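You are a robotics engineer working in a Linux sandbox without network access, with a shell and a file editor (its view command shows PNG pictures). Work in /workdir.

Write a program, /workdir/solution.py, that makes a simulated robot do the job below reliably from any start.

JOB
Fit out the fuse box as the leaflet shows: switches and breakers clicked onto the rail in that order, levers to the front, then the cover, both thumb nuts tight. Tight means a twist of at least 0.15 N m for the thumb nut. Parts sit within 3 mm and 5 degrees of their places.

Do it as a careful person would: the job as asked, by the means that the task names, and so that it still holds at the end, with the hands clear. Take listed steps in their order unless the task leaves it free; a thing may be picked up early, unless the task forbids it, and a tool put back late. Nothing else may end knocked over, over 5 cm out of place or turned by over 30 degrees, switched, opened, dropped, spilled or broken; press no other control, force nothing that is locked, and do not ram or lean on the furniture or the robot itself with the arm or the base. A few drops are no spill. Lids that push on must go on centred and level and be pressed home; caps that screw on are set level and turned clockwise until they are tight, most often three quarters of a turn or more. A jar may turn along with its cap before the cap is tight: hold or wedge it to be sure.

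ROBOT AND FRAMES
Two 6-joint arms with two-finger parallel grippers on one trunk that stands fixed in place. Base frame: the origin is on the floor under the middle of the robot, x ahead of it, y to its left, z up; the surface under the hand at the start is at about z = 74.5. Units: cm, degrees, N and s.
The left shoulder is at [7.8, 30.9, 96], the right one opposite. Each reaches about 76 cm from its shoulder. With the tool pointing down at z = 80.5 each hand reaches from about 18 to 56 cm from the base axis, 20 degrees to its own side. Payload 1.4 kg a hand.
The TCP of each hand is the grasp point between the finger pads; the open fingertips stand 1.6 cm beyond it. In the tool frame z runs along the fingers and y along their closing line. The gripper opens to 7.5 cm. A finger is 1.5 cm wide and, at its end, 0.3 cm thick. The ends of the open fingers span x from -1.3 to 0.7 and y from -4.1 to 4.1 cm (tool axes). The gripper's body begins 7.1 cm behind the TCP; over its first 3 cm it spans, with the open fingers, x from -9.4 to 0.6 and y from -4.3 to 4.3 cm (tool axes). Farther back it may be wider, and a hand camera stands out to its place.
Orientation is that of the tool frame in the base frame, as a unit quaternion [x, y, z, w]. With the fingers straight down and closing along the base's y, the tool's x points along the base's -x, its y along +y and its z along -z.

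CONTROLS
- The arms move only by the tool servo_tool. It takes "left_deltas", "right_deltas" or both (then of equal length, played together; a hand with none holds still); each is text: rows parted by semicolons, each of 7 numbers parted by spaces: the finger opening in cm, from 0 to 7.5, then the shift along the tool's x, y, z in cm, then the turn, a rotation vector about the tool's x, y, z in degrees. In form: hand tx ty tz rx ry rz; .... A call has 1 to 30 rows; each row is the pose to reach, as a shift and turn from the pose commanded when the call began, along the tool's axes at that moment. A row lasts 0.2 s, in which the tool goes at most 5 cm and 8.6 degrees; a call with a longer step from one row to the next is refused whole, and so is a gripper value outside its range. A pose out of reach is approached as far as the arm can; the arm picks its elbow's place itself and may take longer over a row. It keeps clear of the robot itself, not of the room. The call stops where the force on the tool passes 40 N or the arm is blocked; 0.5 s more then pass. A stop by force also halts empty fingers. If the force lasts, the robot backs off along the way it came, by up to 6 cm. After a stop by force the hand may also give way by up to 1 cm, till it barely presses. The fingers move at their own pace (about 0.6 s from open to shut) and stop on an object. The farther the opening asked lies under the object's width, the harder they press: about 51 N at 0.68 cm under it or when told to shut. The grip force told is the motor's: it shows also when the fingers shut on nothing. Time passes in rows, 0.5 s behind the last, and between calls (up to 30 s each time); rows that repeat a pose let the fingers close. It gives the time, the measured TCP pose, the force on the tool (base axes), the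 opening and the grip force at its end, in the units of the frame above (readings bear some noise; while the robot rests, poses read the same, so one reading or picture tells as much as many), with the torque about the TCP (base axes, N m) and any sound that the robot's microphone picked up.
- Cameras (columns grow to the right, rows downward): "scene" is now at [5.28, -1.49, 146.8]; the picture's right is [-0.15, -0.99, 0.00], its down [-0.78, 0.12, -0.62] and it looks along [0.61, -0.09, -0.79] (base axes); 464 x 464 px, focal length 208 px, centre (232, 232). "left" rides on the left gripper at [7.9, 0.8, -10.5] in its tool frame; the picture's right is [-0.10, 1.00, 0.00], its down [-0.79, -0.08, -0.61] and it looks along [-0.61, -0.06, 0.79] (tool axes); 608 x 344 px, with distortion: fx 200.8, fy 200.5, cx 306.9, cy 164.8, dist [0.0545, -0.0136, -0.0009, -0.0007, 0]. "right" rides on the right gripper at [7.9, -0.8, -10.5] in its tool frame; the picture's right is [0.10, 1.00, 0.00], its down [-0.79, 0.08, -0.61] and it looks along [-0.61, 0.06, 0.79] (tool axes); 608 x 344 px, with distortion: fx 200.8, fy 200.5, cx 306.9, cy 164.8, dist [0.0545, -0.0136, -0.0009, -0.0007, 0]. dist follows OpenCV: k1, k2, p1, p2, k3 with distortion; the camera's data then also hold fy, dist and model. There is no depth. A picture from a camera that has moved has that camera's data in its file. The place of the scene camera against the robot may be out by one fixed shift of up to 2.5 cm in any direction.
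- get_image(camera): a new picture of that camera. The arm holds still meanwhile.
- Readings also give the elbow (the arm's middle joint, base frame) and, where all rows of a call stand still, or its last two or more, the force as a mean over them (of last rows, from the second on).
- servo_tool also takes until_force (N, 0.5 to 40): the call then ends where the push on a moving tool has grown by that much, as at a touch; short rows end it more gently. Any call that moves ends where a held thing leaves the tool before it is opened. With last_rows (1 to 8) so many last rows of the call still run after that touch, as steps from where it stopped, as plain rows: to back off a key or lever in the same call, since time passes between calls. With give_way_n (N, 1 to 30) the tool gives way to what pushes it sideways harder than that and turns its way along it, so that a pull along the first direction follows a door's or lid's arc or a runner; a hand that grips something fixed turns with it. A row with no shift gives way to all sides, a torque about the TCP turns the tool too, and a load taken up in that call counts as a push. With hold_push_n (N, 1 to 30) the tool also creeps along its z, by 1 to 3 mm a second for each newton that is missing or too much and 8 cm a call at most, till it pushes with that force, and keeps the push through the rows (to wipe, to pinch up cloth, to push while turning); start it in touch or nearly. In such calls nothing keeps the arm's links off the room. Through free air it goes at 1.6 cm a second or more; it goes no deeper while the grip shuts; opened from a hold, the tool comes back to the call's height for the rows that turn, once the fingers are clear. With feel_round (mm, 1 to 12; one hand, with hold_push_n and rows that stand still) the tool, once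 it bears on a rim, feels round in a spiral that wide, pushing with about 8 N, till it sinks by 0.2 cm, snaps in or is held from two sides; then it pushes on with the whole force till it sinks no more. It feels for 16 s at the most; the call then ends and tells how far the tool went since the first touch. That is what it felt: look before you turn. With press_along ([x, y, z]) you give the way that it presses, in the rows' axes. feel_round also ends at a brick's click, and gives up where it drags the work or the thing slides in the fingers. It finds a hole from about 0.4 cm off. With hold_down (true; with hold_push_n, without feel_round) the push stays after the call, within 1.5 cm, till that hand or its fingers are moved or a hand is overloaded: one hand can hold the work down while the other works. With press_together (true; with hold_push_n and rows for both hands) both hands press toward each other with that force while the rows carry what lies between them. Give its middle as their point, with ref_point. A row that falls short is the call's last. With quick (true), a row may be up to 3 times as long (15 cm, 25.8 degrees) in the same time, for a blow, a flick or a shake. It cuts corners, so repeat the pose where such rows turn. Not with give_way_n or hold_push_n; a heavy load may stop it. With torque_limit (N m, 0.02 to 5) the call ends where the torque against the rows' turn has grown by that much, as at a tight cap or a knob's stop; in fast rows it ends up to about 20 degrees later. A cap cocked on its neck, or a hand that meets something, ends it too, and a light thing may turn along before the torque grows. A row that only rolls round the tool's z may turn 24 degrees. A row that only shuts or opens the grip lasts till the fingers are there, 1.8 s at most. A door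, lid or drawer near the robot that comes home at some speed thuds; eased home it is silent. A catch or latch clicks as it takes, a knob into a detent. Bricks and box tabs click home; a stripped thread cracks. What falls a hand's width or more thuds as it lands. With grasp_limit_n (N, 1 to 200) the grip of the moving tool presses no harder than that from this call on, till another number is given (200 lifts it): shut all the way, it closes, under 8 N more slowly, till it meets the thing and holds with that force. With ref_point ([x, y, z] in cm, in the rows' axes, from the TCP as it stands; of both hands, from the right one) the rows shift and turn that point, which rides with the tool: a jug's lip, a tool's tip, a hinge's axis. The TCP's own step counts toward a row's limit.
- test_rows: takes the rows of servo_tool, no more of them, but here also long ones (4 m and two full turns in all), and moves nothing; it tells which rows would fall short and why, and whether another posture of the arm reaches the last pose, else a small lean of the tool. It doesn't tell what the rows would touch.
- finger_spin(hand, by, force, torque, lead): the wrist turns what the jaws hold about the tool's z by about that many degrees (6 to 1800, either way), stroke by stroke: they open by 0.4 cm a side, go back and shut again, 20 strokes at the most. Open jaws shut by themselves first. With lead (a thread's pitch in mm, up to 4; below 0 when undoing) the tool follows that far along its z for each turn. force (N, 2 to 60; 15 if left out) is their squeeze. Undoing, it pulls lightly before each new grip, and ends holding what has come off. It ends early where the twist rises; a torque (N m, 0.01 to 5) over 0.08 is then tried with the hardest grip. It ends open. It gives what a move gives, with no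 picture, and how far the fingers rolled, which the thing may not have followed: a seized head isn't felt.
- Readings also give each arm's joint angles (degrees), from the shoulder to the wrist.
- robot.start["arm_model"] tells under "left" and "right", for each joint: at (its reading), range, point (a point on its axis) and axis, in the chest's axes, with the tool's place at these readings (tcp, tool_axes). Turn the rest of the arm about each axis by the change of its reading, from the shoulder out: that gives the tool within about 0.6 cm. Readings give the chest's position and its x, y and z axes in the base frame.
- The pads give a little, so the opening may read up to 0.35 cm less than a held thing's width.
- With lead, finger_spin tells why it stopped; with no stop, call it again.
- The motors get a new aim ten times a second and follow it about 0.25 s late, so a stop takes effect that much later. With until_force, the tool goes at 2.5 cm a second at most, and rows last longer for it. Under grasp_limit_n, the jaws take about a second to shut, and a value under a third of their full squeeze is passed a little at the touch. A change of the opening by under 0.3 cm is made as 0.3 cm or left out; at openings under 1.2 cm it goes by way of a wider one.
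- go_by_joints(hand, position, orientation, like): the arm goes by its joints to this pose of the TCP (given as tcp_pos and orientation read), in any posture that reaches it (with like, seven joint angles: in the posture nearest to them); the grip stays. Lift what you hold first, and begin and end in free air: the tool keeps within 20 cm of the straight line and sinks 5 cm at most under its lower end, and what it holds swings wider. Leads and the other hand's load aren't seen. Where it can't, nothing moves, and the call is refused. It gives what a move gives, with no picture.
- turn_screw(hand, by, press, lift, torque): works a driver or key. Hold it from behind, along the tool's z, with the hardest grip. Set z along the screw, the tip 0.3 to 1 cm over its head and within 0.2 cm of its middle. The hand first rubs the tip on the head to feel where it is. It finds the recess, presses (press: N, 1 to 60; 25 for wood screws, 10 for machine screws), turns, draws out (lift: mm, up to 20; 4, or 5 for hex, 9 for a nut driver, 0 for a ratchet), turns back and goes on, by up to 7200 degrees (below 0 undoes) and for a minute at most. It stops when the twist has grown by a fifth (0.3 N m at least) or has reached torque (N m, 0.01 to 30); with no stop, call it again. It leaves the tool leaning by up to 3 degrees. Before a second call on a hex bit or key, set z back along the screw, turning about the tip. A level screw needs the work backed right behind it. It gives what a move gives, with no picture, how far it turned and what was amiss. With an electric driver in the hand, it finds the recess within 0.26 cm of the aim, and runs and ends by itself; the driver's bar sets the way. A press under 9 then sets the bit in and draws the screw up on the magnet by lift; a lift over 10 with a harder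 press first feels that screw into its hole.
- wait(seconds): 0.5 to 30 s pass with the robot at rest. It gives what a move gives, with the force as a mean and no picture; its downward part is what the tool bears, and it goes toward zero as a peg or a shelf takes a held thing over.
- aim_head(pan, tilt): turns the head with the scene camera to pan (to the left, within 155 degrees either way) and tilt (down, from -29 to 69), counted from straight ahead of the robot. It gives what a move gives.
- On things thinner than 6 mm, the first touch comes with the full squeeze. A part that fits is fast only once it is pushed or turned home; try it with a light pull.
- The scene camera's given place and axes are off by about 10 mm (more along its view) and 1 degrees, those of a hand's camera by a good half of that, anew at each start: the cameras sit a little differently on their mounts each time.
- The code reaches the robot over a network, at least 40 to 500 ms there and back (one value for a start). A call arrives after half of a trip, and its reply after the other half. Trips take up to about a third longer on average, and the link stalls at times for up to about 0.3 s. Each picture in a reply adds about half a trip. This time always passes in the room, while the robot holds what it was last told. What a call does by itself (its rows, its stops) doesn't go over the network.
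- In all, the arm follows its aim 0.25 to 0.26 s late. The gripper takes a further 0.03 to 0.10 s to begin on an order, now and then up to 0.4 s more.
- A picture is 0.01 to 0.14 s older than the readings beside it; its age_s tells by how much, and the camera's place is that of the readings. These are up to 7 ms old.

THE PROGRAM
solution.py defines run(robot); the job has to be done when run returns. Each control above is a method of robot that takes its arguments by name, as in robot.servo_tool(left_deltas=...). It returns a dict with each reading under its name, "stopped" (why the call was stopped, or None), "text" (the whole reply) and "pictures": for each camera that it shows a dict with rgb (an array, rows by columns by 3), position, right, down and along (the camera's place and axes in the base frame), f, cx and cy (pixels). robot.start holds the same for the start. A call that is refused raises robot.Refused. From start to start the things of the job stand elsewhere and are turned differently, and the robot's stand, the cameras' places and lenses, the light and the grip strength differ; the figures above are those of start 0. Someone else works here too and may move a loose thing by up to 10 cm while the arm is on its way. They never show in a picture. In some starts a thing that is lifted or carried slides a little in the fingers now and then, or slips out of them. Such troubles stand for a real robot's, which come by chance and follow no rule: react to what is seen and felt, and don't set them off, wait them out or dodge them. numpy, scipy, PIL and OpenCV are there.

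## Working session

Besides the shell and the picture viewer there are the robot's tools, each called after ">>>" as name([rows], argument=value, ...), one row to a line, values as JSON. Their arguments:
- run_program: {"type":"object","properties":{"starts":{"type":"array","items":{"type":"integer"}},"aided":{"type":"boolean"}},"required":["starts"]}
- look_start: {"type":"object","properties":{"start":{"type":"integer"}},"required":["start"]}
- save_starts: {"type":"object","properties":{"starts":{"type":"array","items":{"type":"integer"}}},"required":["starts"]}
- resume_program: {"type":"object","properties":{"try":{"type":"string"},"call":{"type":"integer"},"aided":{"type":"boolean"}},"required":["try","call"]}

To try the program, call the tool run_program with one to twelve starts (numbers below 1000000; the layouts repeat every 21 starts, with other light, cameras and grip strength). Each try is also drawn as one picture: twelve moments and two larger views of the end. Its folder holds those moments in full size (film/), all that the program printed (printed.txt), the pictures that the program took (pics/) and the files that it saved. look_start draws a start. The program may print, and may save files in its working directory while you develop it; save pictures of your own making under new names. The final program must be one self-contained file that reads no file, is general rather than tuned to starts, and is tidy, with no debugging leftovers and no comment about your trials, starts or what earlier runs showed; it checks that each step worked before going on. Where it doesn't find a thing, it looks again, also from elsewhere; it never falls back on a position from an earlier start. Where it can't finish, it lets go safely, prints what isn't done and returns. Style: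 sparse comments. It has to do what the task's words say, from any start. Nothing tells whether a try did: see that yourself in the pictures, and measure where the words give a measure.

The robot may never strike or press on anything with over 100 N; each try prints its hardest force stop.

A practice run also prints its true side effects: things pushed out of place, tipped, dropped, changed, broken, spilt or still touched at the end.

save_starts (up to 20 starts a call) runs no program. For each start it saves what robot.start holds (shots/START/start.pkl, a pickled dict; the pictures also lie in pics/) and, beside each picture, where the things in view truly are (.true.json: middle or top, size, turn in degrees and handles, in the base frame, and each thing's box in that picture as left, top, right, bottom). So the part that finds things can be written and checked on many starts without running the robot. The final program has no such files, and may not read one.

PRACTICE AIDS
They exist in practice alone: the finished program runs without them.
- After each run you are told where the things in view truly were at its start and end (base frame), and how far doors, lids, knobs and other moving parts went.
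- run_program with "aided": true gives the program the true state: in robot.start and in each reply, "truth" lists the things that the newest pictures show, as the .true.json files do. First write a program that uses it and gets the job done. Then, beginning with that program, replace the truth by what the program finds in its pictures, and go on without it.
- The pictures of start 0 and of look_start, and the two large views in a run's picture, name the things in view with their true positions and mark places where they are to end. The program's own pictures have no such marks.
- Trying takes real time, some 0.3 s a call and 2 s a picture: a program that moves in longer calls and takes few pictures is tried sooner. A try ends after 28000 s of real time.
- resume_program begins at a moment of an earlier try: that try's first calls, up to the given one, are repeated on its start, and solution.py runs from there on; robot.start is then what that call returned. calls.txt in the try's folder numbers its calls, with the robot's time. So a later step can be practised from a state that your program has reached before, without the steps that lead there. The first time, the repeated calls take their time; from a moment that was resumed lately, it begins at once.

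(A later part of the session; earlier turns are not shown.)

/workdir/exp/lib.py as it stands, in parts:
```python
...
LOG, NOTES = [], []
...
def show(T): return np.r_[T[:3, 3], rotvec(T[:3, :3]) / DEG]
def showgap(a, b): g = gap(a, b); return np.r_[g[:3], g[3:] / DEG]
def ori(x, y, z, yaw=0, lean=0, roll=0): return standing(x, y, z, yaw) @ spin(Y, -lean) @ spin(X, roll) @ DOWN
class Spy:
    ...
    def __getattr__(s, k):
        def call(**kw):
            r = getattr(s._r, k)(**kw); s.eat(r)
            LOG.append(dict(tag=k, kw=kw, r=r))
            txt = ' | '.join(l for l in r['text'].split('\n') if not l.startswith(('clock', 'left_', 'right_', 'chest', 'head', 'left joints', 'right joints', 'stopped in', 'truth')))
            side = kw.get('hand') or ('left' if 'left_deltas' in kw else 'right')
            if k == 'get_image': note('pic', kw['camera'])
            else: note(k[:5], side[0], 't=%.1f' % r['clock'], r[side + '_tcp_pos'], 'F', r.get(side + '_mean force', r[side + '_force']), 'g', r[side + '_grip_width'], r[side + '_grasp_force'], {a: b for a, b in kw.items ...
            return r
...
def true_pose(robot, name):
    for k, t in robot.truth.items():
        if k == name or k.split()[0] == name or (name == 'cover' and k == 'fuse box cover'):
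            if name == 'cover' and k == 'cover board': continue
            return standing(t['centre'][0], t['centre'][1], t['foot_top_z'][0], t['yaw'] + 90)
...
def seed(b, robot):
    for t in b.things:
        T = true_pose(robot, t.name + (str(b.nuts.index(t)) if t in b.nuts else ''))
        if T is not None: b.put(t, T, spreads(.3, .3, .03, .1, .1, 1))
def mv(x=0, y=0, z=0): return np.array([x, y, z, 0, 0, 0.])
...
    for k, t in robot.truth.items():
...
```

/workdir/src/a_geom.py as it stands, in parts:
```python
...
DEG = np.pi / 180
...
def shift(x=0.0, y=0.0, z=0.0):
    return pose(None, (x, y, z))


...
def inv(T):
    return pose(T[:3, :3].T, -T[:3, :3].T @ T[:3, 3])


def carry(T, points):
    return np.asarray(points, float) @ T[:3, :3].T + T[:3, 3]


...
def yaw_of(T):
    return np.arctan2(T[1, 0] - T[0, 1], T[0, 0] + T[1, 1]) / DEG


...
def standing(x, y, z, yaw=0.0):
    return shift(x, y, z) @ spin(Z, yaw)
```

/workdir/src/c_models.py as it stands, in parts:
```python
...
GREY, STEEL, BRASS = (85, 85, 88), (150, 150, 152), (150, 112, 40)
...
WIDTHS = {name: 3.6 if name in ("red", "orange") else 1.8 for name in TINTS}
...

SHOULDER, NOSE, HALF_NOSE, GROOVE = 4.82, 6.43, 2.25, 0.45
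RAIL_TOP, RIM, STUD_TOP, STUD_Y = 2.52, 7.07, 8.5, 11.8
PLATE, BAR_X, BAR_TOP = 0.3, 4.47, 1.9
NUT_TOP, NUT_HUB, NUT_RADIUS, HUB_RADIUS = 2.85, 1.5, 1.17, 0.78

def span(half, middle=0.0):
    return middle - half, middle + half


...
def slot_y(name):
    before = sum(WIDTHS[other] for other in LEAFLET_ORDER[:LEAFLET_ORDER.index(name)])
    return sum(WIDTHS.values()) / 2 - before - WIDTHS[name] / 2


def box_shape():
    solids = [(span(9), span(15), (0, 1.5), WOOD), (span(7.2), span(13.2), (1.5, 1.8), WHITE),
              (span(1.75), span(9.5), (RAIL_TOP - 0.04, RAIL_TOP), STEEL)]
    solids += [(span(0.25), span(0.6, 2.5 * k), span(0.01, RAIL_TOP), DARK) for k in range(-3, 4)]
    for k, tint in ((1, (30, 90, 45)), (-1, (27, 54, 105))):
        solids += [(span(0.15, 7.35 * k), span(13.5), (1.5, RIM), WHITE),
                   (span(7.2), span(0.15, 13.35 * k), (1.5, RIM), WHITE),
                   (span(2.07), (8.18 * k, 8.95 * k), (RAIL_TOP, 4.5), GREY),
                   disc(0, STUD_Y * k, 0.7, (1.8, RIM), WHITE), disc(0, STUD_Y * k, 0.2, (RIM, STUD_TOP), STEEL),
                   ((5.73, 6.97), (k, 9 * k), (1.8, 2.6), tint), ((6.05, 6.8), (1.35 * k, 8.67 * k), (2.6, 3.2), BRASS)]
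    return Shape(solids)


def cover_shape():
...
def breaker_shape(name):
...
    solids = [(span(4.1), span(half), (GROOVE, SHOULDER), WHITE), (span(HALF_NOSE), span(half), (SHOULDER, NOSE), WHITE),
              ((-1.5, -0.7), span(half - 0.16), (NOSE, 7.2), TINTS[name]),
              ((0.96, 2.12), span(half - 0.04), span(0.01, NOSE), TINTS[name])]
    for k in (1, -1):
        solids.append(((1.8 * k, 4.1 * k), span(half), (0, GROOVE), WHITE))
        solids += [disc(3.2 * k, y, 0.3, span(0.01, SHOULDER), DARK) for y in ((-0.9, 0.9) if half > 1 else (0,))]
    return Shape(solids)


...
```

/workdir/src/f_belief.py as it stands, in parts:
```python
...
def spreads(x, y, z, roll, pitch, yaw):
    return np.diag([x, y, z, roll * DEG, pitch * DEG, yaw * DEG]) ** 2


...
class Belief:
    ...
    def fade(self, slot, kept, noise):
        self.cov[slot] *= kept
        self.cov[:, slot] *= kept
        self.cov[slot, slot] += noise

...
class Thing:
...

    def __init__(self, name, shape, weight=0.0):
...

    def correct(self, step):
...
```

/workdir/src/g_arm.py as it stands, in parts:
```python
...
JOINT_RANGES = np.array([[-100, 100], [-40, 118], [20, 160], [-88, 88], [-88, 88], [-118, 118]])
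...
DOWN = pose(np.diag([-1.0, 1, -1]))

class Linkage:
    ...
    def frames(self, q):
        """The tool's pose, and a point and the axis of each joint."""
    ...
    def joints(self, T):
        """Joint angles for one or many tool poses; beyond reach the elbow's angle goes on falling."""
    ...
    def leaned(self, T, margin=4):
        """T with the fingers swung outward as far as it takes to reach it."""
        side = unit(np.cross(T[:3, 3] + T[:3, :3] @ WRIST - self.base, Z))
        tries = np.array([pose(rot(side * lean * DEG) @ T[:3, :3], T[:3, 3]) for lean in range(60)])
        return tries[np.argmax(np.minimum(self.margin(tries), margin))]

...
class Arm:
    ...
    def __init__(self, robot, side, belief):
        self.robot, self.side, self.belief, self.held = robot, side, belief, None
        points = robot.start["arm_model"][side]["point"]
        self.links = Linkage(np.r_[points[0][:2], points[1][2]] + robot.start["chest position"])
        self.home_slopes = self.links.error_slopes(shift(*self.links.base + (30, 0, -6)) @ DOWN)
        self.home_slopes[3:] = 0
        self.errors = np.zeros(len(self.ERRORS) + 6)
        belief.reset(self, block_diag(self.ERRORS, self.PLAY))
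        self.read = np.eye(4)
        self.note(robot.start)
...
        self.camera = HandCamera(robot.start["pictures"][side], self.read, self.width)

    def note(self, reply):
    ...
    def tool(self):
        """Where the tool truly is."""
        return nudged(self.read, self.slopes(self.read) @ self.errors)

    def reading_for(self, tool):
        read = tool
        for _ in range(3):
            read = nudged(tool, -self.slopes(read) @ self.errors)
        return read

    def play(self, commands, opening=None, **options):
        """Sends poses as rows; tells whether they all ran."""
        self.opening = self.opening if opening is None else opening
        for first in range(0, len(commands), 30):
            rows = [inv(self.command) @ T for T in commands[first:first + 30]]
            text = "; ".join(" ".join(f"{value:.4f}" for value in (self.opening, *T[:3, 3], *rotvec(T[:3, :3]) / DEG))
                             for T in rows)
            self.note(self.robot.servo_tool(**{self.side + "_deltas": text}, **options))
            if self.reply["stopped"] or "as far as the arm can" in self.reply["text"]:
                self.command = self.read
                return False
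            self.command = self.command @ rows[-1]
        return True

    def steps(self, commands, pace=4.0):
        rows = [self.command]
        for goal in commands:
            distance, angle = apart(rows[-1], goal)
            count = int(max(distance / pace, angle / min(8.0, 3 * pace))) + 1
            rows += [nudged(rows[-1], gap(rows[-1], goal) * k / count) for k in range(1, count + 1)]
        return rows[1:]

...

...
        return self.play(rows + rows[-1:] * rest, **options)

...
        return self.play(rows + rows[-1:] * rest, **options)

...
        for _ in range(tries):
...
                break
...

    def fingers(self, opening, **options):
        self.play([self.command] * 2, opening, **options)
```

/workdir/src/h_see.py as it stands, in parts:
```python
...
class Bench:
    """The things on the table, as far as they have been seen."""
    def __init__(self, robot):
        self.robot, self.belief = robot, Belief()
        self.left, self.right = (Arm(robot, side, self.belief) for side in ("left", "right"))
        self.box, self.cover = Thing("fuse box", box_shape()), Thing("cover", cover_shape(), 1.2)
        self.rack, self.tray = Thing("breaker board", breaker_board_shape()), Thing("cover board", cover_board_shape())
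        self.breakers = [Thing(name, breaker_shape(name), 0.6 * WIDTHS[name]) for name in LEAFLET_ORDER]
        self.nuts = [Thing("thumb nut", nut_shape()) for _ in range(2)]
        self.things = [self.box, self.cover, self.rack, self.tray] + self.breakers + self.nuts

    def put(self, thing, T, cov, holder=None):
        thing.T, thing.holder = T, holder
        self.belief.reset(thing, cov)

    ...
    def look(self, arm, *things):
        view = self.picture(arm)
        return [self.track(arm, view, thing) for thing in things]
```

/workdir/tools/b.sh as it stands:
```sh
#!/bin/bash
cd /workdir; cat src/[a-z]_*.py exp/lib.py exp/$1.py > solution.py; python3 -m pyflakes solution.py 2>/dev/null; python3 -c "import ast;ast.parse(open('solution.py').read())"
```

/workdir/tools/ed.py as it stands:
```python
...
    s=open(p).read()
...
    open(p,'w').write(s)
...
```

View /workdir/v/a.png

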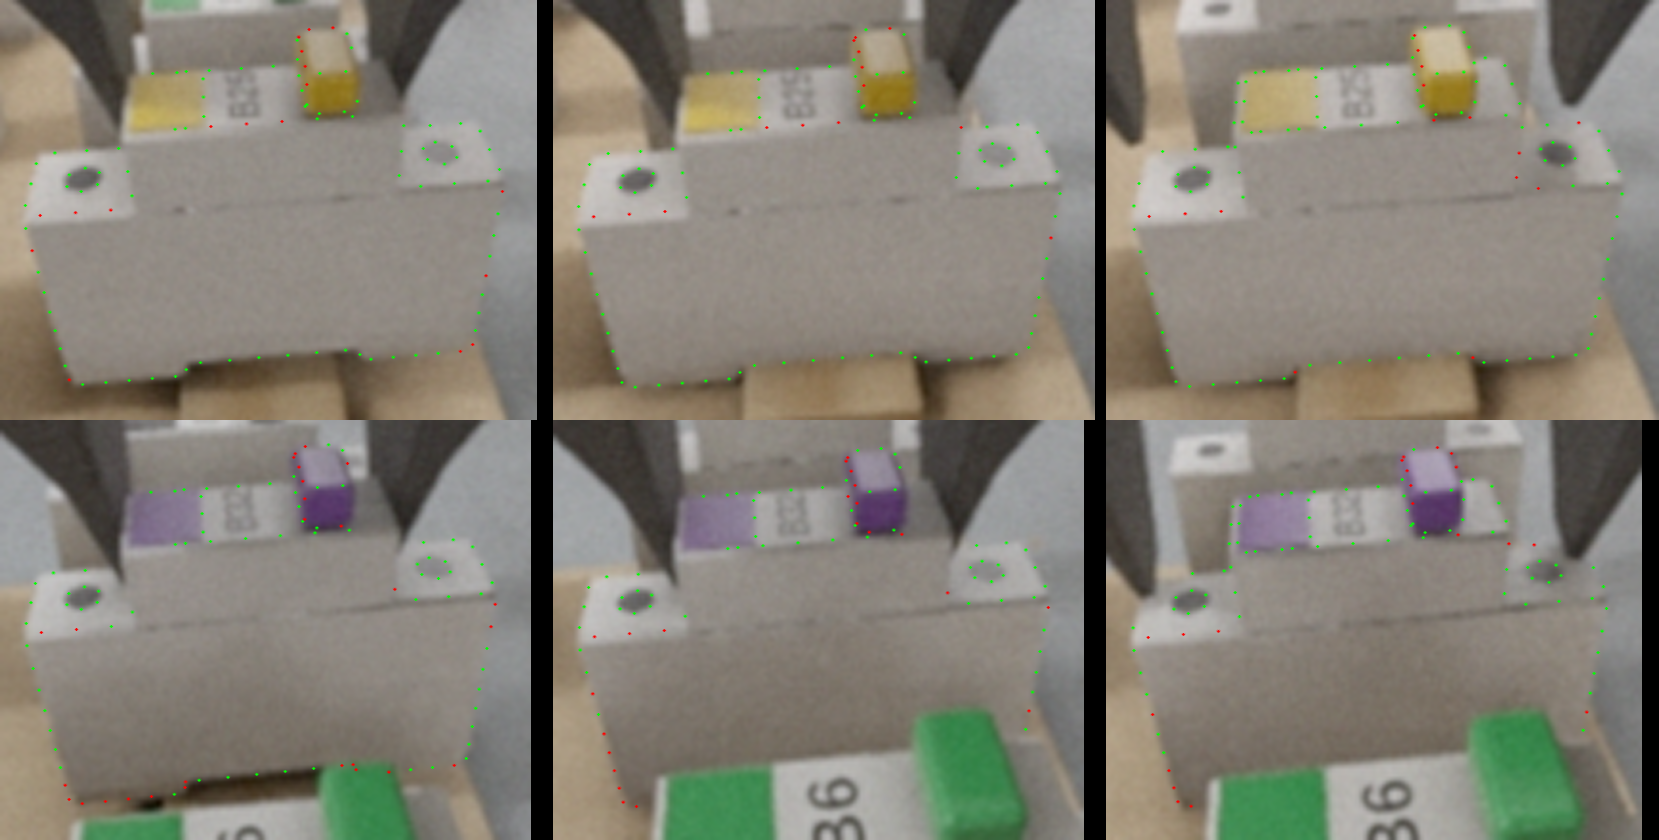

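```bash
cd /workdir; python3 - <<'E'
import re
def sub(p,*pairs):
    s=open(p).read()
    for a,b in pairs:
        assert a in s,a
        s=s.replace(a,b)
    open(p,'w').write(s)
open('/workdir/tools/ed.py','w').write('''def sub(p,*pairs):
    s=open(p).read()
    for a,b in pairs:
        assert s.count(a)==1,(s.count(a),a)
        s=s.replace(a,b)
    open(p,'w').write(s)
def cut(p,a,b,new):
    s=open(p).read();i=s.index(a);j=s.index(b,i+1) if b else len(s)
    open(p,'w').write(s[:i]+new+s[j:])
''')
sub('src/c_models.py',('4.85, 6.45, 2.25, 0.5','4.82, 6.43, 2.25, 0.45'),('2.52, 7.1, 8.5','2.52, 7.07, 8.5'),('half = WIDTHS[name] / 2 - 0.02','half = WIDTHS[name] / 2 - 0.06'),
 ('((-1.46, -0.72), span(half - 0.2)','((-1.5, -0.7), span(half - 0.16)'),('span(half - 0.12)','span(half - 0.04)'),('0.24, (RIM','0.2, (RIM'),
 ('((5.8, 7), (k, 9 * k), (1.8, 2.6), tint), ((6.1, 6.8), (1.4 * k, 8.7 * k), (2.6, 3.1), BRASS)','((5.73, 6.97), (k, 9 * k), (1.8, 2.6), tint), ((6.05, 6.8), (1.35 * k, 8.67 * k), (2.6, 3.2), BRASS)'),('2.9, 1.7, 1.2, 0.75','2.85, 1.5, 1.17, 0.78'))
exec(open('/workdir/tools/ed.py').read())
cut('src/g_arm.py','    def move(self','','''    def command_for(self, tool, force=(0, 0, 0), at=None):
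        """The command under which the soft joints keep this pose while the tool bears its load and pushes."""
        q = self.links.joints(self.reading_for(tool))
        _, points, axes = self.links.frames(q)
        torques = np.cross((tool[:3, 3] if at is None else at) - points, force)
        if self.held:
            torques = torques + np.cross(carry(tool @ self.held.T, self.held.middle) - points, self.held.weight * Z)
        q += (torques * axes).sum(1) / STIFFNESS
        return shift(*self.trim) @ self.links.frames(np.clip(q, *JOINT_RANGES.T))[0]

    def move(self, *tools, force=(0, 0, 0), at=None, pace=4.0, rest=0, **options):
        rows = self.steps([self.command_for(tool, force, at) for tool in tools], pace)
        return self.play(rows + rows[-1:] * rest, **options)

    def push(self, tool, forces, at=None, pace=1.5, rest=0, **options):
        rows = self.steps([self.command_for(tool, force, at) for force in forces], pace)
        return self.play(rows + rows[-1:] * rest, **options)

    def settle(self, tool, point=(0, 0, 0), within=0.12, tries=3, pace=1.5):
        """Goes to a pose in free air and trims away what a point of the tool is left short by."""
        self.move(tool, pace=pace, rest=1)
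        for _ in range(tries):
            short = carry(tool, point) - carry(self.tool, point)
            if np.linalg.norm(short) < within:
                break
            self.trim = np.clip(self.trim + 0.8 * short, -0.8, 0.8)
            self.move(tool, pace=pace, rest=1)

    def fingers(self, opening, **options):
        self.play([self.command] * 2, opening, **options)
''')
sub('src/g_arm.py',('DOWN = pose','STIFFNESS = np.array([8000, 8000, 8000, 1000, 1000, 1000]) * DEG  # N cm per degree\nDOWN = pose'),('self.command, self.opening = self.read, 7.5','self.command, self.opening, self.trim = self.read, 7.5, np.zeros(3)'))
sub('src/f_belief.py',('''shape):
        self.name, self.shape, self.T, self.holder = name, shape, None, None
''','''shape, weight=0.0):
        self.name, self.shape, self.weight, self.T, self.holder = name, shape, weight, None, None
        self.middle = (shape.lo.min(0) + shape.hi.max(0)) / 2
'''))
sub('src/h_see.py',('cover_shape())\n','cover_shape(), 1.2)\n'),('breaker_shape(name))','breaker_shape(name), 0.6 * WIDTHS[name])'))
cut('exp/lib.py','            txt = ','            side =','''            txt = ' | '.join(l for l in r['text'].split('\\n') if not l.startswith(('clock', 'left_', 'right_', 'chest', 'head', 'left joints', 'right joints', 'stopped in', 'truth')))
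''')
sub('exp/lib.py',("r[side + '_force']","r.get(side + '_mean force', r[side + '_force'])"),("    NOTES[-1] += ' lag' + str(showgap(self.read, self.command))\n",""))
open('exp/lib.py','a').write('''def tru(robot, name):
    B = true_pose(robot, 'fuse box')
    for k, t in robot.truth.items():
        if k == name or (k.split()[0] == name and name != 'cover') or (name == 'cover' and k == 'fuse box cover'):
            return f"TRUE {carry(inv(B), t['centre'])} yaw {t['yaw'] - robot.truth['fuse box']['yaw']} tilt {t['tilt']} box {B[:2, 3]} {yaw_of(B):.0f}"
''')
E
cat > exp/e5.py <<'E'
def main(robot):
    b = Bench(robot); L, R = b.left, b.right
    seed(b, robot); b.put(b.box, standing(49, -7.5, 74.5), spreads(.3, .3, .02, .05, .05, 1))
    def see(A, t, *o):
        b.belief.fade(t.slot, 1, spreads(.3, .02, .3, .2, 2, .2)); b.belief.fade(b.box.slot, 1, spreads(.05, .05, 0, 0, 0, .2))
        b.look(A, t, *o); note('REL', t.name, show(inv(b.box.T) @ t.place), tru(robot, t.name))
    def grab(A, t, G, op, *o):
        A.trim *= 0
        A.move(A.links.leaned(shift(z=10) @ t.T @ G), opening=op)
        A.move(shift(z=3.5) @ t.T @ G, pace=2); b.belief.fade(t.slot, 1, spreads(.2, .2, 0, 0, 0, 1)); b.look(A, *o, t)
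        A.settle(shift(z=1.5) @ t.T @ G); b.look(A, *o, t)
        A.settle(t.T @ G, tries=1)
        A.fingers(0); b.put(t, inv(A.tool) @ t.T, spreads(.1, .1, .1, 1, 2, 1), A); A.held = t
        A.move(shift(z=2) @ A.tool, pace=.7); b.look(A, t, *o)
    def drop(A, t, op):
        A.held = None; A.move(A.tool, pace=1.5); b.put(t, t.place, spreads(.1, .1, .1, 1, 1, 1)); A.fingers(op)
        A.move(A.links.leaned(shift(z=4) @ A.tool), pace=1); b.look(A, b.box, t); note('END', t.name, show(inv(b.box.T) @ t.place), tru(robot, t.name))
        A.move(A.links.leaned(shift(z=5) @ A.tool))
    L.move(ori(30, 36, 93, 0, 0)); b.look(L, b.rack, *b.breakers)
    R.move(ori(34, -40, 90)); b.look(R, b.cover, b.tray, *b.nuts)
    R.move(ori(34, -10, 92)); b.look(R, b.box)
    B = b.box.T
    R.move(B @ ori(-5.6, 0, 11, 0, 0), pace=2); R.move(B @ ori(-5.6, 0, 6.8, 0, 0), pace=1)
    R.move(B @ ori(-6.4, 0, 6.8, 0, 0), force=(-5, 0, 0), pace=.7, rest=2)
    R.move(B @ ori(-17, 0, 6.8, 0, 0), force=(-6, 0, 0), pace=.7, rest=2)
    R.move(shift(x=1) @ R.tool, pace=1.5); R.move(shift(z=8) @ R.tool)
    R.move(ori(26, -12, 93)); b.put(b.box, B @ shift(-10), spreads(1, 1, .02, .05, .05, 3)); b.look(R, b.box); note(robot.truth['fuse box'])
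    R.move(ori(25, -42, 95))
    for br in b.breakers:
        G = ori(0, -.15, SHOULDER + 1.9, -90, 12)
        grab(L, br, G, 6.5, b.rack)
        if not L.move(L.links.leaned(shift(z=8) @ L.tool), pace=2): L.held = None; br.T = None; continue
        goal = lambda h, y=0: b.box.T @ shift(0, slot_y(br.name) - y, RAIL_TOP - GROOVE + h) @ inv(br.T)
        if not L.move(L.links.leaned(goal(8.5, 1))): L.held = None; br.T = None; continue
        see(L, br, b.box); foot = br.T[:3, 3]
        h = 3.2 if br.name == 'green' else 1.2
        L.settle(goal(3.4, .8), foot, .2); see(L, br, b.box)
        L.settle(goal(h, .4), foot); see(L, br, b.box)
        L.settle(goal(h, .3), foot, .07)
        ax = b.box.T[:3, :3]; at = carry(goal(0), foot)
        L.move(goal(h), force=ax @ (0, 1.5, 0), at=at + 3 * Z, pace=.5, rest=2); see(L, br, b.box)
        L.move(goal(0), force=ax @ (0, 1.5, -2.5), at=at + 3 * Z, pace=.4, rest=2); see(L, br, b.box)
        L.push(goal(0), [ax @ (k * 2, 1.5, -3) for k in (1, -1, 0)], at, pace=.4, rest=2); see(L, br, b.box)
        for f in (8, 14, 20, 26, 32):
            L.push(goal(0), [ax @ (0, 1.5, -f)], at, rest=2); note('rel', f, show(inv(b.box.T) @ br.place))
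            if 'click' in L.reply['text']: break
        see(L, br, b.box)
        L.push(goal(0), [ax @ (0, 0, -3)], at); 
        if br.name in ('purple', 'red'):
            L.push(goal(0), [ax @ (0, -4, 0)], at, rest=2); see(L, br, b.box)
            L.push(goal(0), [ax @ (0, 4, 0)], at, rest=2); see(L, br, b.box)
            L.push(goal(0), [ax @ (0, 0, 3)], at, rest=2); see(L, br, b.box)
            L.push(goal(0), [ax @ (0, 0, -1)], at)
        drop(L, br, 6)
    L.move(ori(28, 38, 95, -45))
E
tools/b.sh e5
```

```text
(no output)
```

>>> run_program(starts=[17,10], aided=true)

```text
start 17: the program ran to its end; ended at 91 s after 65 calls; force stops 0; side effects: none; picture: runs/008_start17/film.png
truly, at the start (base frame, cm): fuse box cover middle [48.5, -40.5, 77.5], turned -90.0 degrees; red main switch middle [54.3, 31.0, 79.3], turned -90.0 degrees; orange safety switch middle [54.3, 46.0, 79.3], turned -90.0 degrees; purple breaker middle [42.7, 35.5, 79.3], turned -90.0 degrees; yellow breaker middle [42.7, 47.0, 79.3], turned -90.0 degrees; blue breaker middle [54.3, 38.5, 79.3], turned -90.0 degrees; black breaker middle [42.7, 30.0, 79.3], turned -90.0 degrees; green breaker middle [42.7, 41.3, 79.3], turned -90.0 degrees; thumb nut middle [38.0, -35.5, 76.8], turned -90.0 degrees; thumb nut middle [38.0, -45.5, 76.8], turned -90.0 degrees; cover board middle [46.5, -40.5, 75.5], turned -90.0 degrees; breaker board middle [48.5, 38.5, 75.3], turned -90.0 degrees
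truly, at the end (base frame, cm): fuse box cover middle [48.5, -40.5, 77.5], turned -90.0 degrees; red main switch middle [42.6, -0.8, 80.2], turned -91.0 degrees; orange safety switch middle [54.3, 46.0, 79.3], turned -90.0 degrees; yellow breaker middle [42.7, 47.0, 79.3], turned -90.0 degrees; green breaker middle [42.7, 41.3, 79.3], turned -90.0 degrees; thumb nut middle [38.0, -35.5, 76.8], turned -90.0 degrees; thumb nut middle [38.0, -45.5, 76.8], turned -90.0 degrees; fuse box middle [42.5, -7.1, 78.8], turned -91.0 degrees; cover board middle [46.5, -40.5, 75.5], turned -90.0 degrees; fuse box leaflet middle [71.9, 8.3, 87.8], turned -89.0 degrees; breaker board middle [48.5, 38.5, 75.3], turned -90.0 degrees
G[-1].update(cmd=self.command, read=self.read, side=self.side)
  File "solution.py", line 664, in play
    text = "; ".join(" ".join(f"{value:.4f}" for value in (self.opening, *T[:3, 3], *rotvec(T[:3, :3]) / DEG))
                     for T in rows)
  File "solution.py", line 664, in <genexpr>
    text = "; ".join(" ".join(f"{value:.4f}" for value in (self.opening, *T[:3, 3], *rotvec(T[:3, :3]) / DEG))
                                                                                     ~~~~~~^^^^^^^^^^^
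  File "solution.py", line 32, in rotvec
    return Rotation.from_matrix(turn).as_rotvec()
           ~~~~~~~~~~~~~~~~~~~~^^^^^^
  File "scipy/spatial/transform/_rotation.pyx", line 1143, in scipy.spatial.transform._rotation.Rotation.from_matrix
ValueError: Non-positive determinant (left-handed or null coordinate frame) in rotation matrix 0: [[ 0. -0. -0.]
 [-0.  0.  0.]
 [-0.  0.  0.]].

start 10: the program ran to its end; ended at 82 s after 61 calls; force stops 0; side effects: none; picture: runs/008_start10/film.png
truly, at the start (base frame, cm): fuse box cover middle [48.5, -40.5, 77.5], turned -90.0 degrees; red main switch middle [54.6, 31.4, 79.3], turned -87.0 degrees; orange safety switch middle [53.9, 46.4, 79.3], turned -87.0 degrees; purple breaker middle [42.8, 35.3, 79.3], turned -87.0 degrees; yellow breaker middle [42.2, 46.8, 79.3], turned -87.0 degrees; blue breaker middle [54.2, 38.9, 79.3], turned -87.0 degrees; black breaker middle [43.1, 29.8, 79.3], turned -87.0 degrees; green breaker middle [42.5, 41.1, 79.3], turned -87.0 degrees; thumb nut middle [38.0, -35.5, 76.8], turned -90.0 degrees; thumb nut middle [38.0, -45.5, 76.8], turned -90.0 degrees; cover board middle [46.5, -40.5, 75.5], turned -90.0 degrees; breaker board middle [48.4, 38.6, 75.3], turned -87.0 degrees
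truly, at the end (base frame, cm): fuse box cover middle [48.5, -40.5, 77.5], turned -90.0 degrees; red main switch middle [41.3, -0.5, 80.2], turned -91.0 degrees; yellow breaker middle [42.2, 46.8, 79.3], turned -87.0 degrees; blue breaker middle [54.2, 38.9, 79.3], turned -87.0 degrees; black breaker middle [43.0, 29.8, 79.3], turned -87.0 degrees; thumb nut middle [38.0, -35.5, 76.8], turned -90.0 degrees; thumb nut middle [38.0, -45.5, 76.8], turned -90.0 degrees; fuse box middle [41.2, -6.8, 78.8], turned -91.0 degrees; cover board middle [46.5, -40.5, 75.5], turned -90.0 degrees; fuse box leaflet middle [73.6, 6.1, 87.8], turned -91.0 degrees; breaker board middle [48.4, 38.6, 75.3], turned -87.0 degrees
eaned(shift(z=5) @ A.tool))
    ~~~~~~^^^^^^^^^^^^^^^^^^^^^^^^^^^^^^^^^^^^^
  File "solution.py", line 693, in move
    return self.play(rows + rows[-1:] * rest, **options)
           ~~~~~~~~~^^^^^^^^^^^^^^^^^^^^^^^^^^^^^^^^^^^^
  File "solution.py", line 803, in play
    ok = _play(self, *a, **k); LOG[-1].update(cmd=self.command, read=self.read, side=self.side)
  File "solution.py", line 666, in play
    self.note(self.robot.servo_tool(**{self.side + "_deltas": text}, **options))
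              ~~~~~~~~~~~~~~~~~~~~~^^^^^^^^^^^^^^^^^^^^^^^^^^^^^^^^^^^^^^^^^^^^
  File "solution.py", line 779, in call
    r = getattr(s._r, k)(**kw); s.eat(r)
           ~~~~~~~~~~~~^^
Refused: row 1 steps farther than a row can; nothing moved
```

```bash
cd /workdir; python3 - <<'E'
exec(open('/workdir/tools/ed.py').read())
sub('src/g_arm.py',('self.command = self.command @ rows[-1]','self.command = commands[first + len(rows) - 1]'))
E
for s in 17 10; do grep -v "pic " runs/008_start$s/notes.txt | sed -n '/^\[4\]/,/^\[60\]/p' | sed 's/ chg.*//' | grep -v "fit \(breaker\|fuse\)" | cut -c1-190; done
```

```text
[4]    fit cover q 0.98 226 at [ 48.56 -40.5   76.6   -0.    -0.    -0.03]
[4]    fit cover board q 0.88 48 at [ 46.55 -40.5   74.5   -0.    -0.01  -0.04]
[4]    fit thumb nut q 0.85 46 at [ 37.98 -35.48  75.4    0.    -0.    -0.  ]
[4]    fit thumb nut q 1.0 47 at [ 37.94 -45.5   75.4   -0.    -0.01  -0.  ]
[5] servo r t=7.2 [34.08, -9.86, 91.58] F [-2.2, -1.3, -0.5] g 7.49 0.0   
[7] servo r t=9.8 [43.43, -7.31, 85.38] F [-2.6, -2.8, -0.1] g 7.49 0.1   
[8] servo r t=11.5 [43.67, -7.29, 81.3] F [-0.4, 0.2, 0.4] g 7.49 0.0   
[9] servo r t=13.8 [42.18, -7.56, 80.85] F [4.47, -0.39, -0.13] g 7.49 0.1   
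[10] servo r t=18.1 [35.48, -6.25, 82.1] F [10.28, -0.03, 4.89] g 7.49 0.1   
[11] servo r t=20.0 [36.58, -6.21, 82.1] F [0.9, 1.1, -0.6] g 7.49 0.1   
[12] servo r t=21.1 [36.59, -6.26, 89.77] F [0.0, 0.1, -0.8] g 7.49 0.1   
[13] servo r t=22.6 [26.19, -12.08, 92.5] F [1.2, 0.5, 0.7] g 7.49 0.1   
[14] {'name': 'fuse box', 'centre': [42.6, -7.1, 78.8], 'size': [30.0, 18.0, 8.5], 'yaw': -91.0, 'tilt': 0, 'foot_top_z': [74.5, 83.0]}
[15] servo r t=25.6 [25.17, -42.23, 94.71] F [0.0, 0.4, -0.7] g 7.49 0.0   
[16] servo l t=28.7 [54.66, 30.83, 92.57] F [-3.7, -0.9, -0.9] g 6.5 0.1   
[17] servo l t=30.2 [54.6, 30.81, 86.11] F [-2.0, 0.7, 1.2] g 6.5 0.2   
[18]    fit red q 0.86 100 at [54.31 30.93 75.6  -0.   -0.   -0.27]
[19] servo l t=32.1 [54.44, 30.52, 83.75] F [0.5, 0.0, 0.1] g 6.5 0.0   
[20] servo l t=33.2 [54.57, 30.45, 83.93] F [0.1, 0.2, -0.4] g 6.5 0.0   
[21] servo l t=34.4 [54.6, 30.43, 83.93] F [-0.2, 0.1, 0.2] g 6.5 0.1   
[22] servo l t=35.4 [54.6, 30.47, 83.92] F [-0.4, 0.1, 1.0] g 6.5 0.0   
[23]    fit red q 0.86 104 at [54.31 30.93 75.61  0.01  0.   -0.25]
[24] servo l t=37.4 [54.68, 30.46, 82.5] F [0.3, 0.5, -0.1] g 6.5 0.1   
[25] servo l t=38.5 [54.66, 30.46, 82.42] F [1.0, 0.8, 2.2] g 6.5 0.0   
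[26] servo l t=39.8 [54.57, 30.46, 82.44] F [0.24, 0.32, 1.28] g 4.45 57.3   
[27] servo l t=41.5 [54.44, 30.55, 83.8] F [-0.8, 0.7, -1.6] g 4.45 56.6   
[28]    fit red q 0.84 80 at [54.2  31.02 76.98  0.3   0.18 -0.15]
[29] servo l t=43.4 [54.31, 30.58, 91.2] F [-1.3, -0.3, -2.1] g 4.45 56.6   
[30] servo l t=45.9 [42.18, -2.67, 92.07] F [0.3, -0.1, -2.4] g 4.45 56.9   
[31]    fit red q 0.85 52 at [42.28 -1.81 85.22 -0.08 -0.43 -1.29]
[31] REL red [-0.6   5.69 10.56  0.58 -0.11 -0.  ] TRUE [-0.7   5.59 14.2 ] yaw 0.0 tilt 1 box [42.6 -7.1] -1
[32] servo l t=48.3 [42.71, -2.83, 87.11] F [-1.1, 0.7, -1.6] g 4.45 56.9   
[33]    fit red q 0.94 64 at [42.51 -1.68 80.15 -0.02 -0.14 -1.51]
[33] REL red [-0.05  5.47  5.64 -0.01 -0.15 -0.09] TRUE [-0.1  5.5  9.3] yaw 0.0 tilt 1 box [42.6 -7.1] -1
[34] servo l t=50.1 [42.53, -2.55, 84.65] F [0.9, -0.3, -1.0] g 4.45 57.4   
[35] servo l t=51.2 [42.72, -2.37, 84.7] F [-0.6, 0.8, -2.1] g 4.45 56.9   
[36]    fit red q 0.91 56 at [42.54 -1.17 77.75  0.53 -0.27 -1.51]
[36] REL red [-0.04  5.98  3.24  0.54 -0.27 -0.09] TRUE [-0.1  6.   6.8] yaw 0.0 tilt 1 box [42.6 -7.1] -1
[37] servo l t=52.8 [42.89, -2.32, 84.58] F [-0.3, -0.5, -2.1] g 4.45 57.0   
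[38] servo l t=53.9 [42.76, -2.28, 84.44] F [0.4, -1.1, -2.6] g 4.45 57.3   
[39] servo l t=55.0 [42.69, -2.22, 84.52] F [0.5, 0.0, -1.9] g 4.45 57.2   
[40] servo l t=56.1 [42.95, -2.44, 85.05] F [-0.5, -0.2, -2.4] g 4.45 57.1   
[41] servo l t=57.8 [42.94, -1.9, 84.87] F [-0.24, -1.95, -1.9] g 4.45 56.9   
[42]    fit red q 0.9 59 at [42.75 -0.68 77.93  0.91 -0.16 -1.34]
[42] REL red [ 0.16  6.48  3.42  0.92 -0.16  0.08] TRUE [0.09 6.3  7.  ] yaw 0.0 tilt 1 box [42.6 -7.1] -1
[43] servo l t=60.6 [42.86, -1.88, 83.67] F [1.35, -2.05, 2.13] g 4.45 56.8   
[44]    fit red q 0.95 55 at [42.63 -0.74 76.72  0.21  0.13 -1.51]
[44] REL red [-0.01  6.46  2.22  0.44  0.04 -0.12] TRUE [-0.01  6.4   5.8 ] yaw 0.0 tilt 1 box [42.6 -7.1] -1
[45] servo l t=66.1 [42.87, -1.88, 83.65] F [0.73, -2.3, 1.06] g 4.45 56.8   
[46]    fit red q 0.94 52 at [42.59 -0.69 76.71  0.73  0.3  -1.4 ]
[46] REL red [-0.01  6.47  2.21  0.74  0.23  0.07] TRUE [-0.01  6.3   5.8 ] yaw 0.0 tilt 1 box [42.6 -7.1] -1
[47] servo l t=68.1 [42.81, -1.85, 83.53] F [0.42, -1.91, 5.92] g 4.45 57.0   
[47] rel 8 [-0.08  6.47  2.09  0.48  0.3  -0.1 ]
[48] servo l t=69.6 [42.69, -1.79, 83.39] F [0.49, -1.94, 10.63] g 4.45 56.9   
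[48] rel 14 [-0.2   6.5   1.95  0.29  0.3  -0.18]
[49] servo l t=71.1 [42.64, -1.9, 83.17] F [4.36, -3.67, 16.6] g 4.48 56.9   heard: snap
[49] rel 20 [-0.29  6.38  1.73  0.21  0.7  -0.3 ]
[50] servo l t=72.6 [42.47, -1.84, 82.97] F [1.61, -3.58, 21.4] g 4.48 56.2   
[50] rel 26 [-0.51  6.46  1.54  0.44  1.11 -0.26]
[51] servo l t=74.1 [42.35, -1.82, 82.76] F [1.29, -3.38, 26.54] g 4.48 56.3   
[51] rel 32 [-0.68  6.48  1.34  0.49  1.5  -0.38]
[52]    fit red q 0.88 49 at [41.94 -0.57 75.87  1.5   1.56 -1.82]
[52] REL red [-0.68  6.58  1.36  1.49  1.57 -0.37] TRUE [-0.01  6.3   5.7 ] yaw 0.0 tilt 0 box [42.6 -7.1] -1
[53] servo l t=76.9 [42.84, -2.05, 83.57] F [0.6, -0.8, -2.1] g 4.48 56.7   
[54] servo l t=78.6 [42.75, -2.41, 83.63] F [0.84, 3.21, -1.73] g 4.48 57.1   
[55]    fit red q 0.94 52 at [42.5  -1.27 76.7   0.49  0.06 -2.15]
[55] REL red [ 0.01  6.39  2.11  0.99 -0.02 -0.26] TRUE [-0.01  6.3   5.7 ] yaw 0.0 tilt 0 box [42.6 -7.1] -1
[56] servo l t=81.2 [42.76, -1.7, 83.59] F [3.84, -6.4, -0.71] g 4.48 57.1   
[57]    fit red q 0.87 54 at [42.53 -0.3  76.6   1.56  0.27 -1.3 ]
[57] REL red [-0.05  7.11  2.09  1.57  0.28  0.47] TRUE [0.09 6.3  5.7 ] yaw 0.0 tilt 0 box [42.5 -7.1] -1
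[58] servo l t=83.4 [42.74, -2.06, 83.68] F [0.69, 0.83, -5.78] g 4.48 57.2   
[59]    fit red q 0.92 52 at [42.53 -0.73 76.68  1.16  0.04 -1.63]
[59] REL red [-0.04  6.69  2.17  1.17  0.04  0.14] TRUE [-0.01  6.3   5.7 ] yaw 0.0 tilt 0 box [42.5 -7.1] -1
[60] servo l t=85.0 [42.69, -2.1, 83.56] F [-1.3, 0.5, -2.4] g 4.48 57.1   
[4]    fit cover q 0.97 251 at [ 48.55 -40.49  76.6   -0.    -0.     0.28]
[4]    fit cover board q 0.92 52 at [ 46.6  -40.48  74.5    0.    -0.     0.16]
[4]    fit thumb nut q 0.85 47 at [ 38.01 -35.49  75.4   -0.     0.    -0.  ]
[4]    fit thumb nut q 0.91 47 at [ 37.97 -45.53  75.4   -0.    -0.01  -0.  ]
[5] servo r t=7.0 [34.68, -9.91, 91.73] F [-1.6, -1.3, -0.9] g 7.5 0.1   
[7] servo r t=9.5 [43.53, -7.37, 85.31] F [-0.6, 0.5, -0.1] g 7.5 0.0   
[8] servo r t=11.2 [43.69, -7.22, 81.42] F [1.2, 0.7, 0.7] g 7.5 0.0   
[9] servo r t=13.4 [42.22, -7.48, 80.94] F [4.91, -0.06, 0.77] g 7.5 0.0   
[10] servo r t=17.7 [34.38, -6.23, 81.81] F [7.93, 0.46, 5.04] g 7.5 0.1   
[11] servo r t=19.3 [35.4, -6.31, 81.86] F [-1.4, -0.4, -0.3] g 7.5 0.1   
[12] servo r t=20.6 [35.33, -6.35, 89.59] F [0.6, -0.8, -0.3] g 7.5 0.1   
[13] servo r t=21.9 [26.33, -11.87, 92.48] F [0.1, 0.8, -0.1] g 7.5 0.1   
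[14] {'name': 'fuse box', 'centre': [41.2, -7.0, 78.8], 'size': [30.0, 18.0, 8.5], 'yaw': -91.0, 'tilt': 0, 'foot_top_z': [74.5, 83.0]}
[15] servo r t=24.8 [24.95, -41.77, 94.79] F [-1.5, 0.8, -0.3] g 7.5 0.1   
[16] servo l t=27.9 [56.0, 31.33, 91.36] F [-0.3, -0.1, -0.1] g 6.51 0.2   
[17] servo l t=29.3 [54.68, 31.33, 85.5] F [-1.0, -0.3, 0.8] g 6.51 0.1   
[18]    fit red q 0.77 106 at [54.62 31.39 75.6   0.   -0.    3.08]
[19] servo l t=31.1 [54.86, 31.26, 83.86] F [-0.2, -0.8, 0.3] g 6.51 0.1   
[20] servo l t=32.2 [54.75, 31.13, 83.43] F [0.6, -0.5, -0.2] g 6.51 0.1   
[21]    fit red q 0.8 103 at [54.61 31.38 75.61  0.   -0.    2.95]
[22] servo l t=33.9 [54.69, 31.01, 82.12] F [-0.8, -0.2, -0.2] g 6.51 0.0   
[23] servo l t=35.1 [54.64, 30.97, 82.11] F [-0.07, 0.21, 1.31] g 4.46 54.0   
[24] servo l t=36.8 [54.32, 31.0, 83.28] F [-1.8, 0.1, -3.0] g 4.46 54.0   
[25]    fit red q 0.72 86 at [54.1  31.36 76.75  0.09  0.86  2.87]
[26] servo l t=38.6 [56.67, 30.97, 89.56] F [1.3, 0.0, -2.7] g 4.46 53.6   
[27] servo l t=41.3 [40.96, -1.22, 91.48] F [1.6, -0.6, -0.9] g 4.46 53.5   
[28]    fit red q 0.91 56 at [40.94 -2.38 84.72 -3.62 -0.39 -1.22]
[28] REL red [-0.61  4.8  10.15 -3.04 -0.3  -0.36] TRUE [-0.69  4.99 13.8 ] yaw 0.0 tilt 3 box [41.2 -7. ] -1
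[29] servo l t=43.4 [41.42, -1.04, 86.51] F [2.4, -2.8, -2.7] g 4.46 54.2   
[30] servo l t=44.5 [41.4, -0.84, 86.46] F [0.4, 0.4, -2.0] g 4.46 53.5   
[31] servo l t=45.5 [41.54, -0.89, 86.96] F [-0.9, 0.8, -2.1] g 4.46 53.3   
[32]    fit red q 0.97 67 at [41.17 -1.59 80.1  -0.32  0.39 -0.89]
[32] REL red [-0.06  5.43  5.59 -0.32  0.39  0.14] TRUE [-0.1  5.5  9.2] yaw 0.0 tilt 0 box [41.2 -7. ] -1
[33] servo l t=47.3 [41.59, -0.55, 84.7] F [0.8, -0.7, -1.7] g 4.46 53.3   
[34] servo l t=48.3 [41.61, -0.39, 84.71] F [-0.8, 0.0, -2.1] g 4.46 53.1   
[35]    fit red q 0.92 62 at [41.29 -1.07 77.85 -0.07  0.35 -0.82]
[35] REL red [ 0.05  5.95  3.35 -0.07  0.35  0.2 ] TRUE [-0.01  6.1   7.  ] yaw 0.0 tilt 0 box [41.2 -7. ] -1
[36] servo l t=49.8 [41.57, -0.3, 84.6] F [-0.1, 0.8, -2.3] g 4.46 53.5   
[37] servo l t=51.5 [41.52, 0.08, 84.5] F [-0.42, -1.35, -2.79] g 4.46 54.1   
[38]    fit red q 0.98 59 at [41.19 -0.48 77.64  1.02  0.48 -1.23]
[38] REL red [-0.15  6.46  3.17  1.11  0.44 -0.16] TRUE [-0.11  6.4   6.8 ] yaw 0.0 tilt 0 box [41.2 -7. ] -1
[39] servo l t=54.2 [41.69, 0.12, 83.49] F [1.13, -3.51, 3.28] g 4.46 53.6   
[40]    fit red q 0.98 59 at [41.38 -0.57 76.66  0.3   0.18 -1.13]
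[40] REL red [ 0.01  6.44  2.19  0.35  0.15 -0.01] TRUE [0.09 6.4  5.8 ] yaw 0.0 tilt 1 box [41.2 -7. ] -1
[41] servo l t=59.6 [41.68, 0.15, 83.49] F [0.86, -2.82, 1.35] g 4.46 53.8   
[42]    fit red q 1.0 58 at [41.33 -0.55 76.69  0.16  0.23 -1.12]
[42] REL red [-0.01  6.44  2.2   0.18  0.21 -0.11] TRUE [0.09 6.4  5.8 ] yaw 0.0 tilt 1 box [41.2 -7. ] -1
[43] servo l t=61.5 [41.65, 0.16, 83.43] F [-0.65, -2.6, 5.57] g 4.46 53.5   
[43] rel 8 [-0.03  6.44  2.13  0.17  0.2  -0.19]
[44] servo l t=63.0 [41.65, 0.17, 83.35] F [-0.29, -2.47, 12.37] g 4.46 53.7   
[44] rel 14 [-0.02  6.46  2.05  0.25  0.12 -0.26]
[45] servo l t=64.5 [41.63, 0.12, 83.19] F [-0.31, -2.89, 17.25] g 4.46 53.3   heard: snap
[45] rel 20 [-0.02  6.42  1.89  0.31  0.04 -0.33]
[46] servo l t=65.9 [41.57, 0.19, 83.02] F [0.24, -3.4, 22.45] g 4.46 53.6   
[46] rel 26 [-0.12  6.51  1.7   0.47  0.36 -0.36]
[47] servo l t=67.4 [41.46, 0.28, 82.77] F [-1.7, -1.5, 27.72] g 4.46 53.5   
[47] rel 32 [-0.23  6.64  1.45  0.85  0.45 -0.37]
[48]    fit red q 0.98 54 at [41.09 -0.24 75.99  1.87  0.55 -1.33]
[48] REL red [ 0.02  6.4   1.93  1.41  0.34 -0.16] TRUE [0.09 6.3  5.7 ] yaw 0.0 tilt 0 box [41.2 -7. ] -1
[49] servo l t=70.0 [41.67, -0.05, 83.27] F [-4.4, 0.1, 0.3] g 4.46 54.4   
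[50] servo l t=71.6 [41.43, -0.43, 83.33] F [-0.36, 2.38, -2.46] g 4.46 53.7   
[51]    fit red q 0.98 60 at [41.21 -1.27 76.9  -0.26 -0.01 -1.57]
[51] REL red [ 0.01  5.52  2.41 -0.25 -0.01 -0.51] TRUE [0.09 6.3  5.7 ] yaw 0.0 tilt 0 box [41.2 -7. ] -1
[52] servo l t=74.2 [41.57, 0.31, 83.27] F [2.6, -6.44, 0.43] g 4.46 53.0   
[53]    fit red q 0.98 60 at [41.36 -0.39 76.81  0.69 -0.08 -0.74]
[53] REL red [ 0.04  6.37  2.13  0.85 -0.07 -0.01] TRUE [-0.01  6.3   5.7 ] yaw 0.0 tilt 0 box [41.2 -6.8] -1
[54] servo l t=76.3 [41.59, 0.02, 83.34] F [1.51, -2.42, -4.99] g 4.46 53.5   
[55]    fit red q 0.95 60 at [41.32 -0.73 76.7   0.22  0.05 -1.01]
[55] REL red [ 0.02  6.33  2.12  0.59  0.02 -0.11] TRUE [-0.01  6.3   5.7 ] yaw 0.0 tilt 0 box [41.2 -6.8] -1
[56] servo l t=77.7 [41.58, 0.04, 83.29] F [1.3, -2.9, 2.5] g 4.46 53.6   
[57] servo l t=78.6 [41.58, 0.04, 83.29] F [-0.6, -1.1, -0.7] g 4.46 53.5   
[58] servo l t=79.8 [41.6, 0.04, 83.31] F [-1.03, 0.32, -0.39] g 5.96 0.0   
[59] servo l t=81.5 [41.77, 0.19, 88.42] F [-0.2, -0.4, -0.2] g 5.96 0.1   
```

```bash
cd /workdir; python3 - <<'E'
exec(open('/workdir/tools/ed.py').read())
cut('exp/e5.py',"        L.settle(goal(3.4, .8)",'','''        L.settle(goal(3.4, .6), foot, .2); see(L, br, b.box)
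        L.settle(goal(h, .3), foot, .15)
        ax = b.box.T[:3, :3]; at = carry(goal(0), foot)
        L.move(goal(h), force=ax @ (0, 1, 0), at=at + 3 * Z, pace=.5)
        L.move(goal(0), force=ax @ (0, 1, -2.5), at=at + 3 * Z, pace=.4, rest=2); see(L, br, b.box)
        if (inv(b.box.T) @ br.place)[2, 3] > 2.38: L.push(goal(0), [ax @ (k * 2, 1, -3) for k in (1, -1, 0)], at, pace=.4, rest=2); see(L, br, b.box)
        for f in (20, 28, 35):
            L.push(goal(0), [ax @ (0, .5, -f)], at, rest=2); note('rel', f, show(inv(b.box.T) @ br.place))
            if 'snap' in L.reply['text']: break
        L.push(goal(0), [ax @ (0, 0, -2)], at)
        drop(L, br, 6)
    L.move(ori(28, 38, 95, -45))
    c = b.cover
    R.move(ori(34, -40, 95, 45))
    grab(R, c, ori(BAR_X, 0, PLATE + 1.8, 90), 4)
    R.move(R.links.leaned(shift(z=8) @ R.tool), pace=2)
    goal = lambda h: b.box.T @ shift(0, 0, RIM + h) @ inv(c.T)
    R.move(goal(4.5)); see(R, c, b.box, *b.breakers)
    for h in (2.8, 1.9, 1.9):
        R.settle(goal(h), c.T[:3, 3], .08); see(R, c, b.box)
    ax = b.box.T[:3, :3]; at = carry(b.box.T, (0, 0, RIM))
    R.move(goal(0), force=(0, 0, -2), at=at, pace=.3, rest=2); see(R, c, b.box)
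    R.push(goal(0), [(1.5 * np.cos(a), 1.5 * np.sin(a), -2) for a in np.arange(8)] + [(0, 0, -2)], at, pace=.5, rest=2); see(R, c, b.box)
    drop(R, c, 3)
    for n, k in zip(b.nuts, (-1, 1)):
        grab(R, n, ori(0, 0, NUT_HUB + 1.3, 45), 5, b.tray)
        R.move(R.links.leaned(shift(z=9) @ R.tool), pace=2)
        goal = lambda h: b.box.T @ standing(0, k * STUD_Y, STUD_TOP + h, 20 if k > 0 else 0) @ inv(n.T)
        R.move(R.links.leaned(goal(3))); see(R, n, c, b.box)
        for h in (.6, .4):
            R.settle(goal(h), n.T[:3, 3], .08); see(R, n, c, b.box)
        R.move(goal(-.5), force=(0, 0, -2), pace=.3, rest=2); see(R, n, c, b.box); note(tru(robot, 'thumb nut0'), tru(robot, 'thumb nut1'))
        R.move(R.tool, force=(0, 0, -1))
        for j in range(6):
            R.note(robot.finger_spin(hand='right', by=360 if j < 2 else 1080, torque=.2, lead=.7)); R.command = R.read; note(tru(robot, 'thumb nut0'), tru(robot, 'thumb nut1'), show(inv(b.box.T) @ R.tool), R.reply['right_wrist_torque'])
            if R.reply['stopped']: break
        drop(R, n, 4)
''')
sub('exp/e5.py',('force=(-6, 0, 0)','force=(-9, 0, 0)'))
E
tools/b.sh e5
```

```text
(no output)
```

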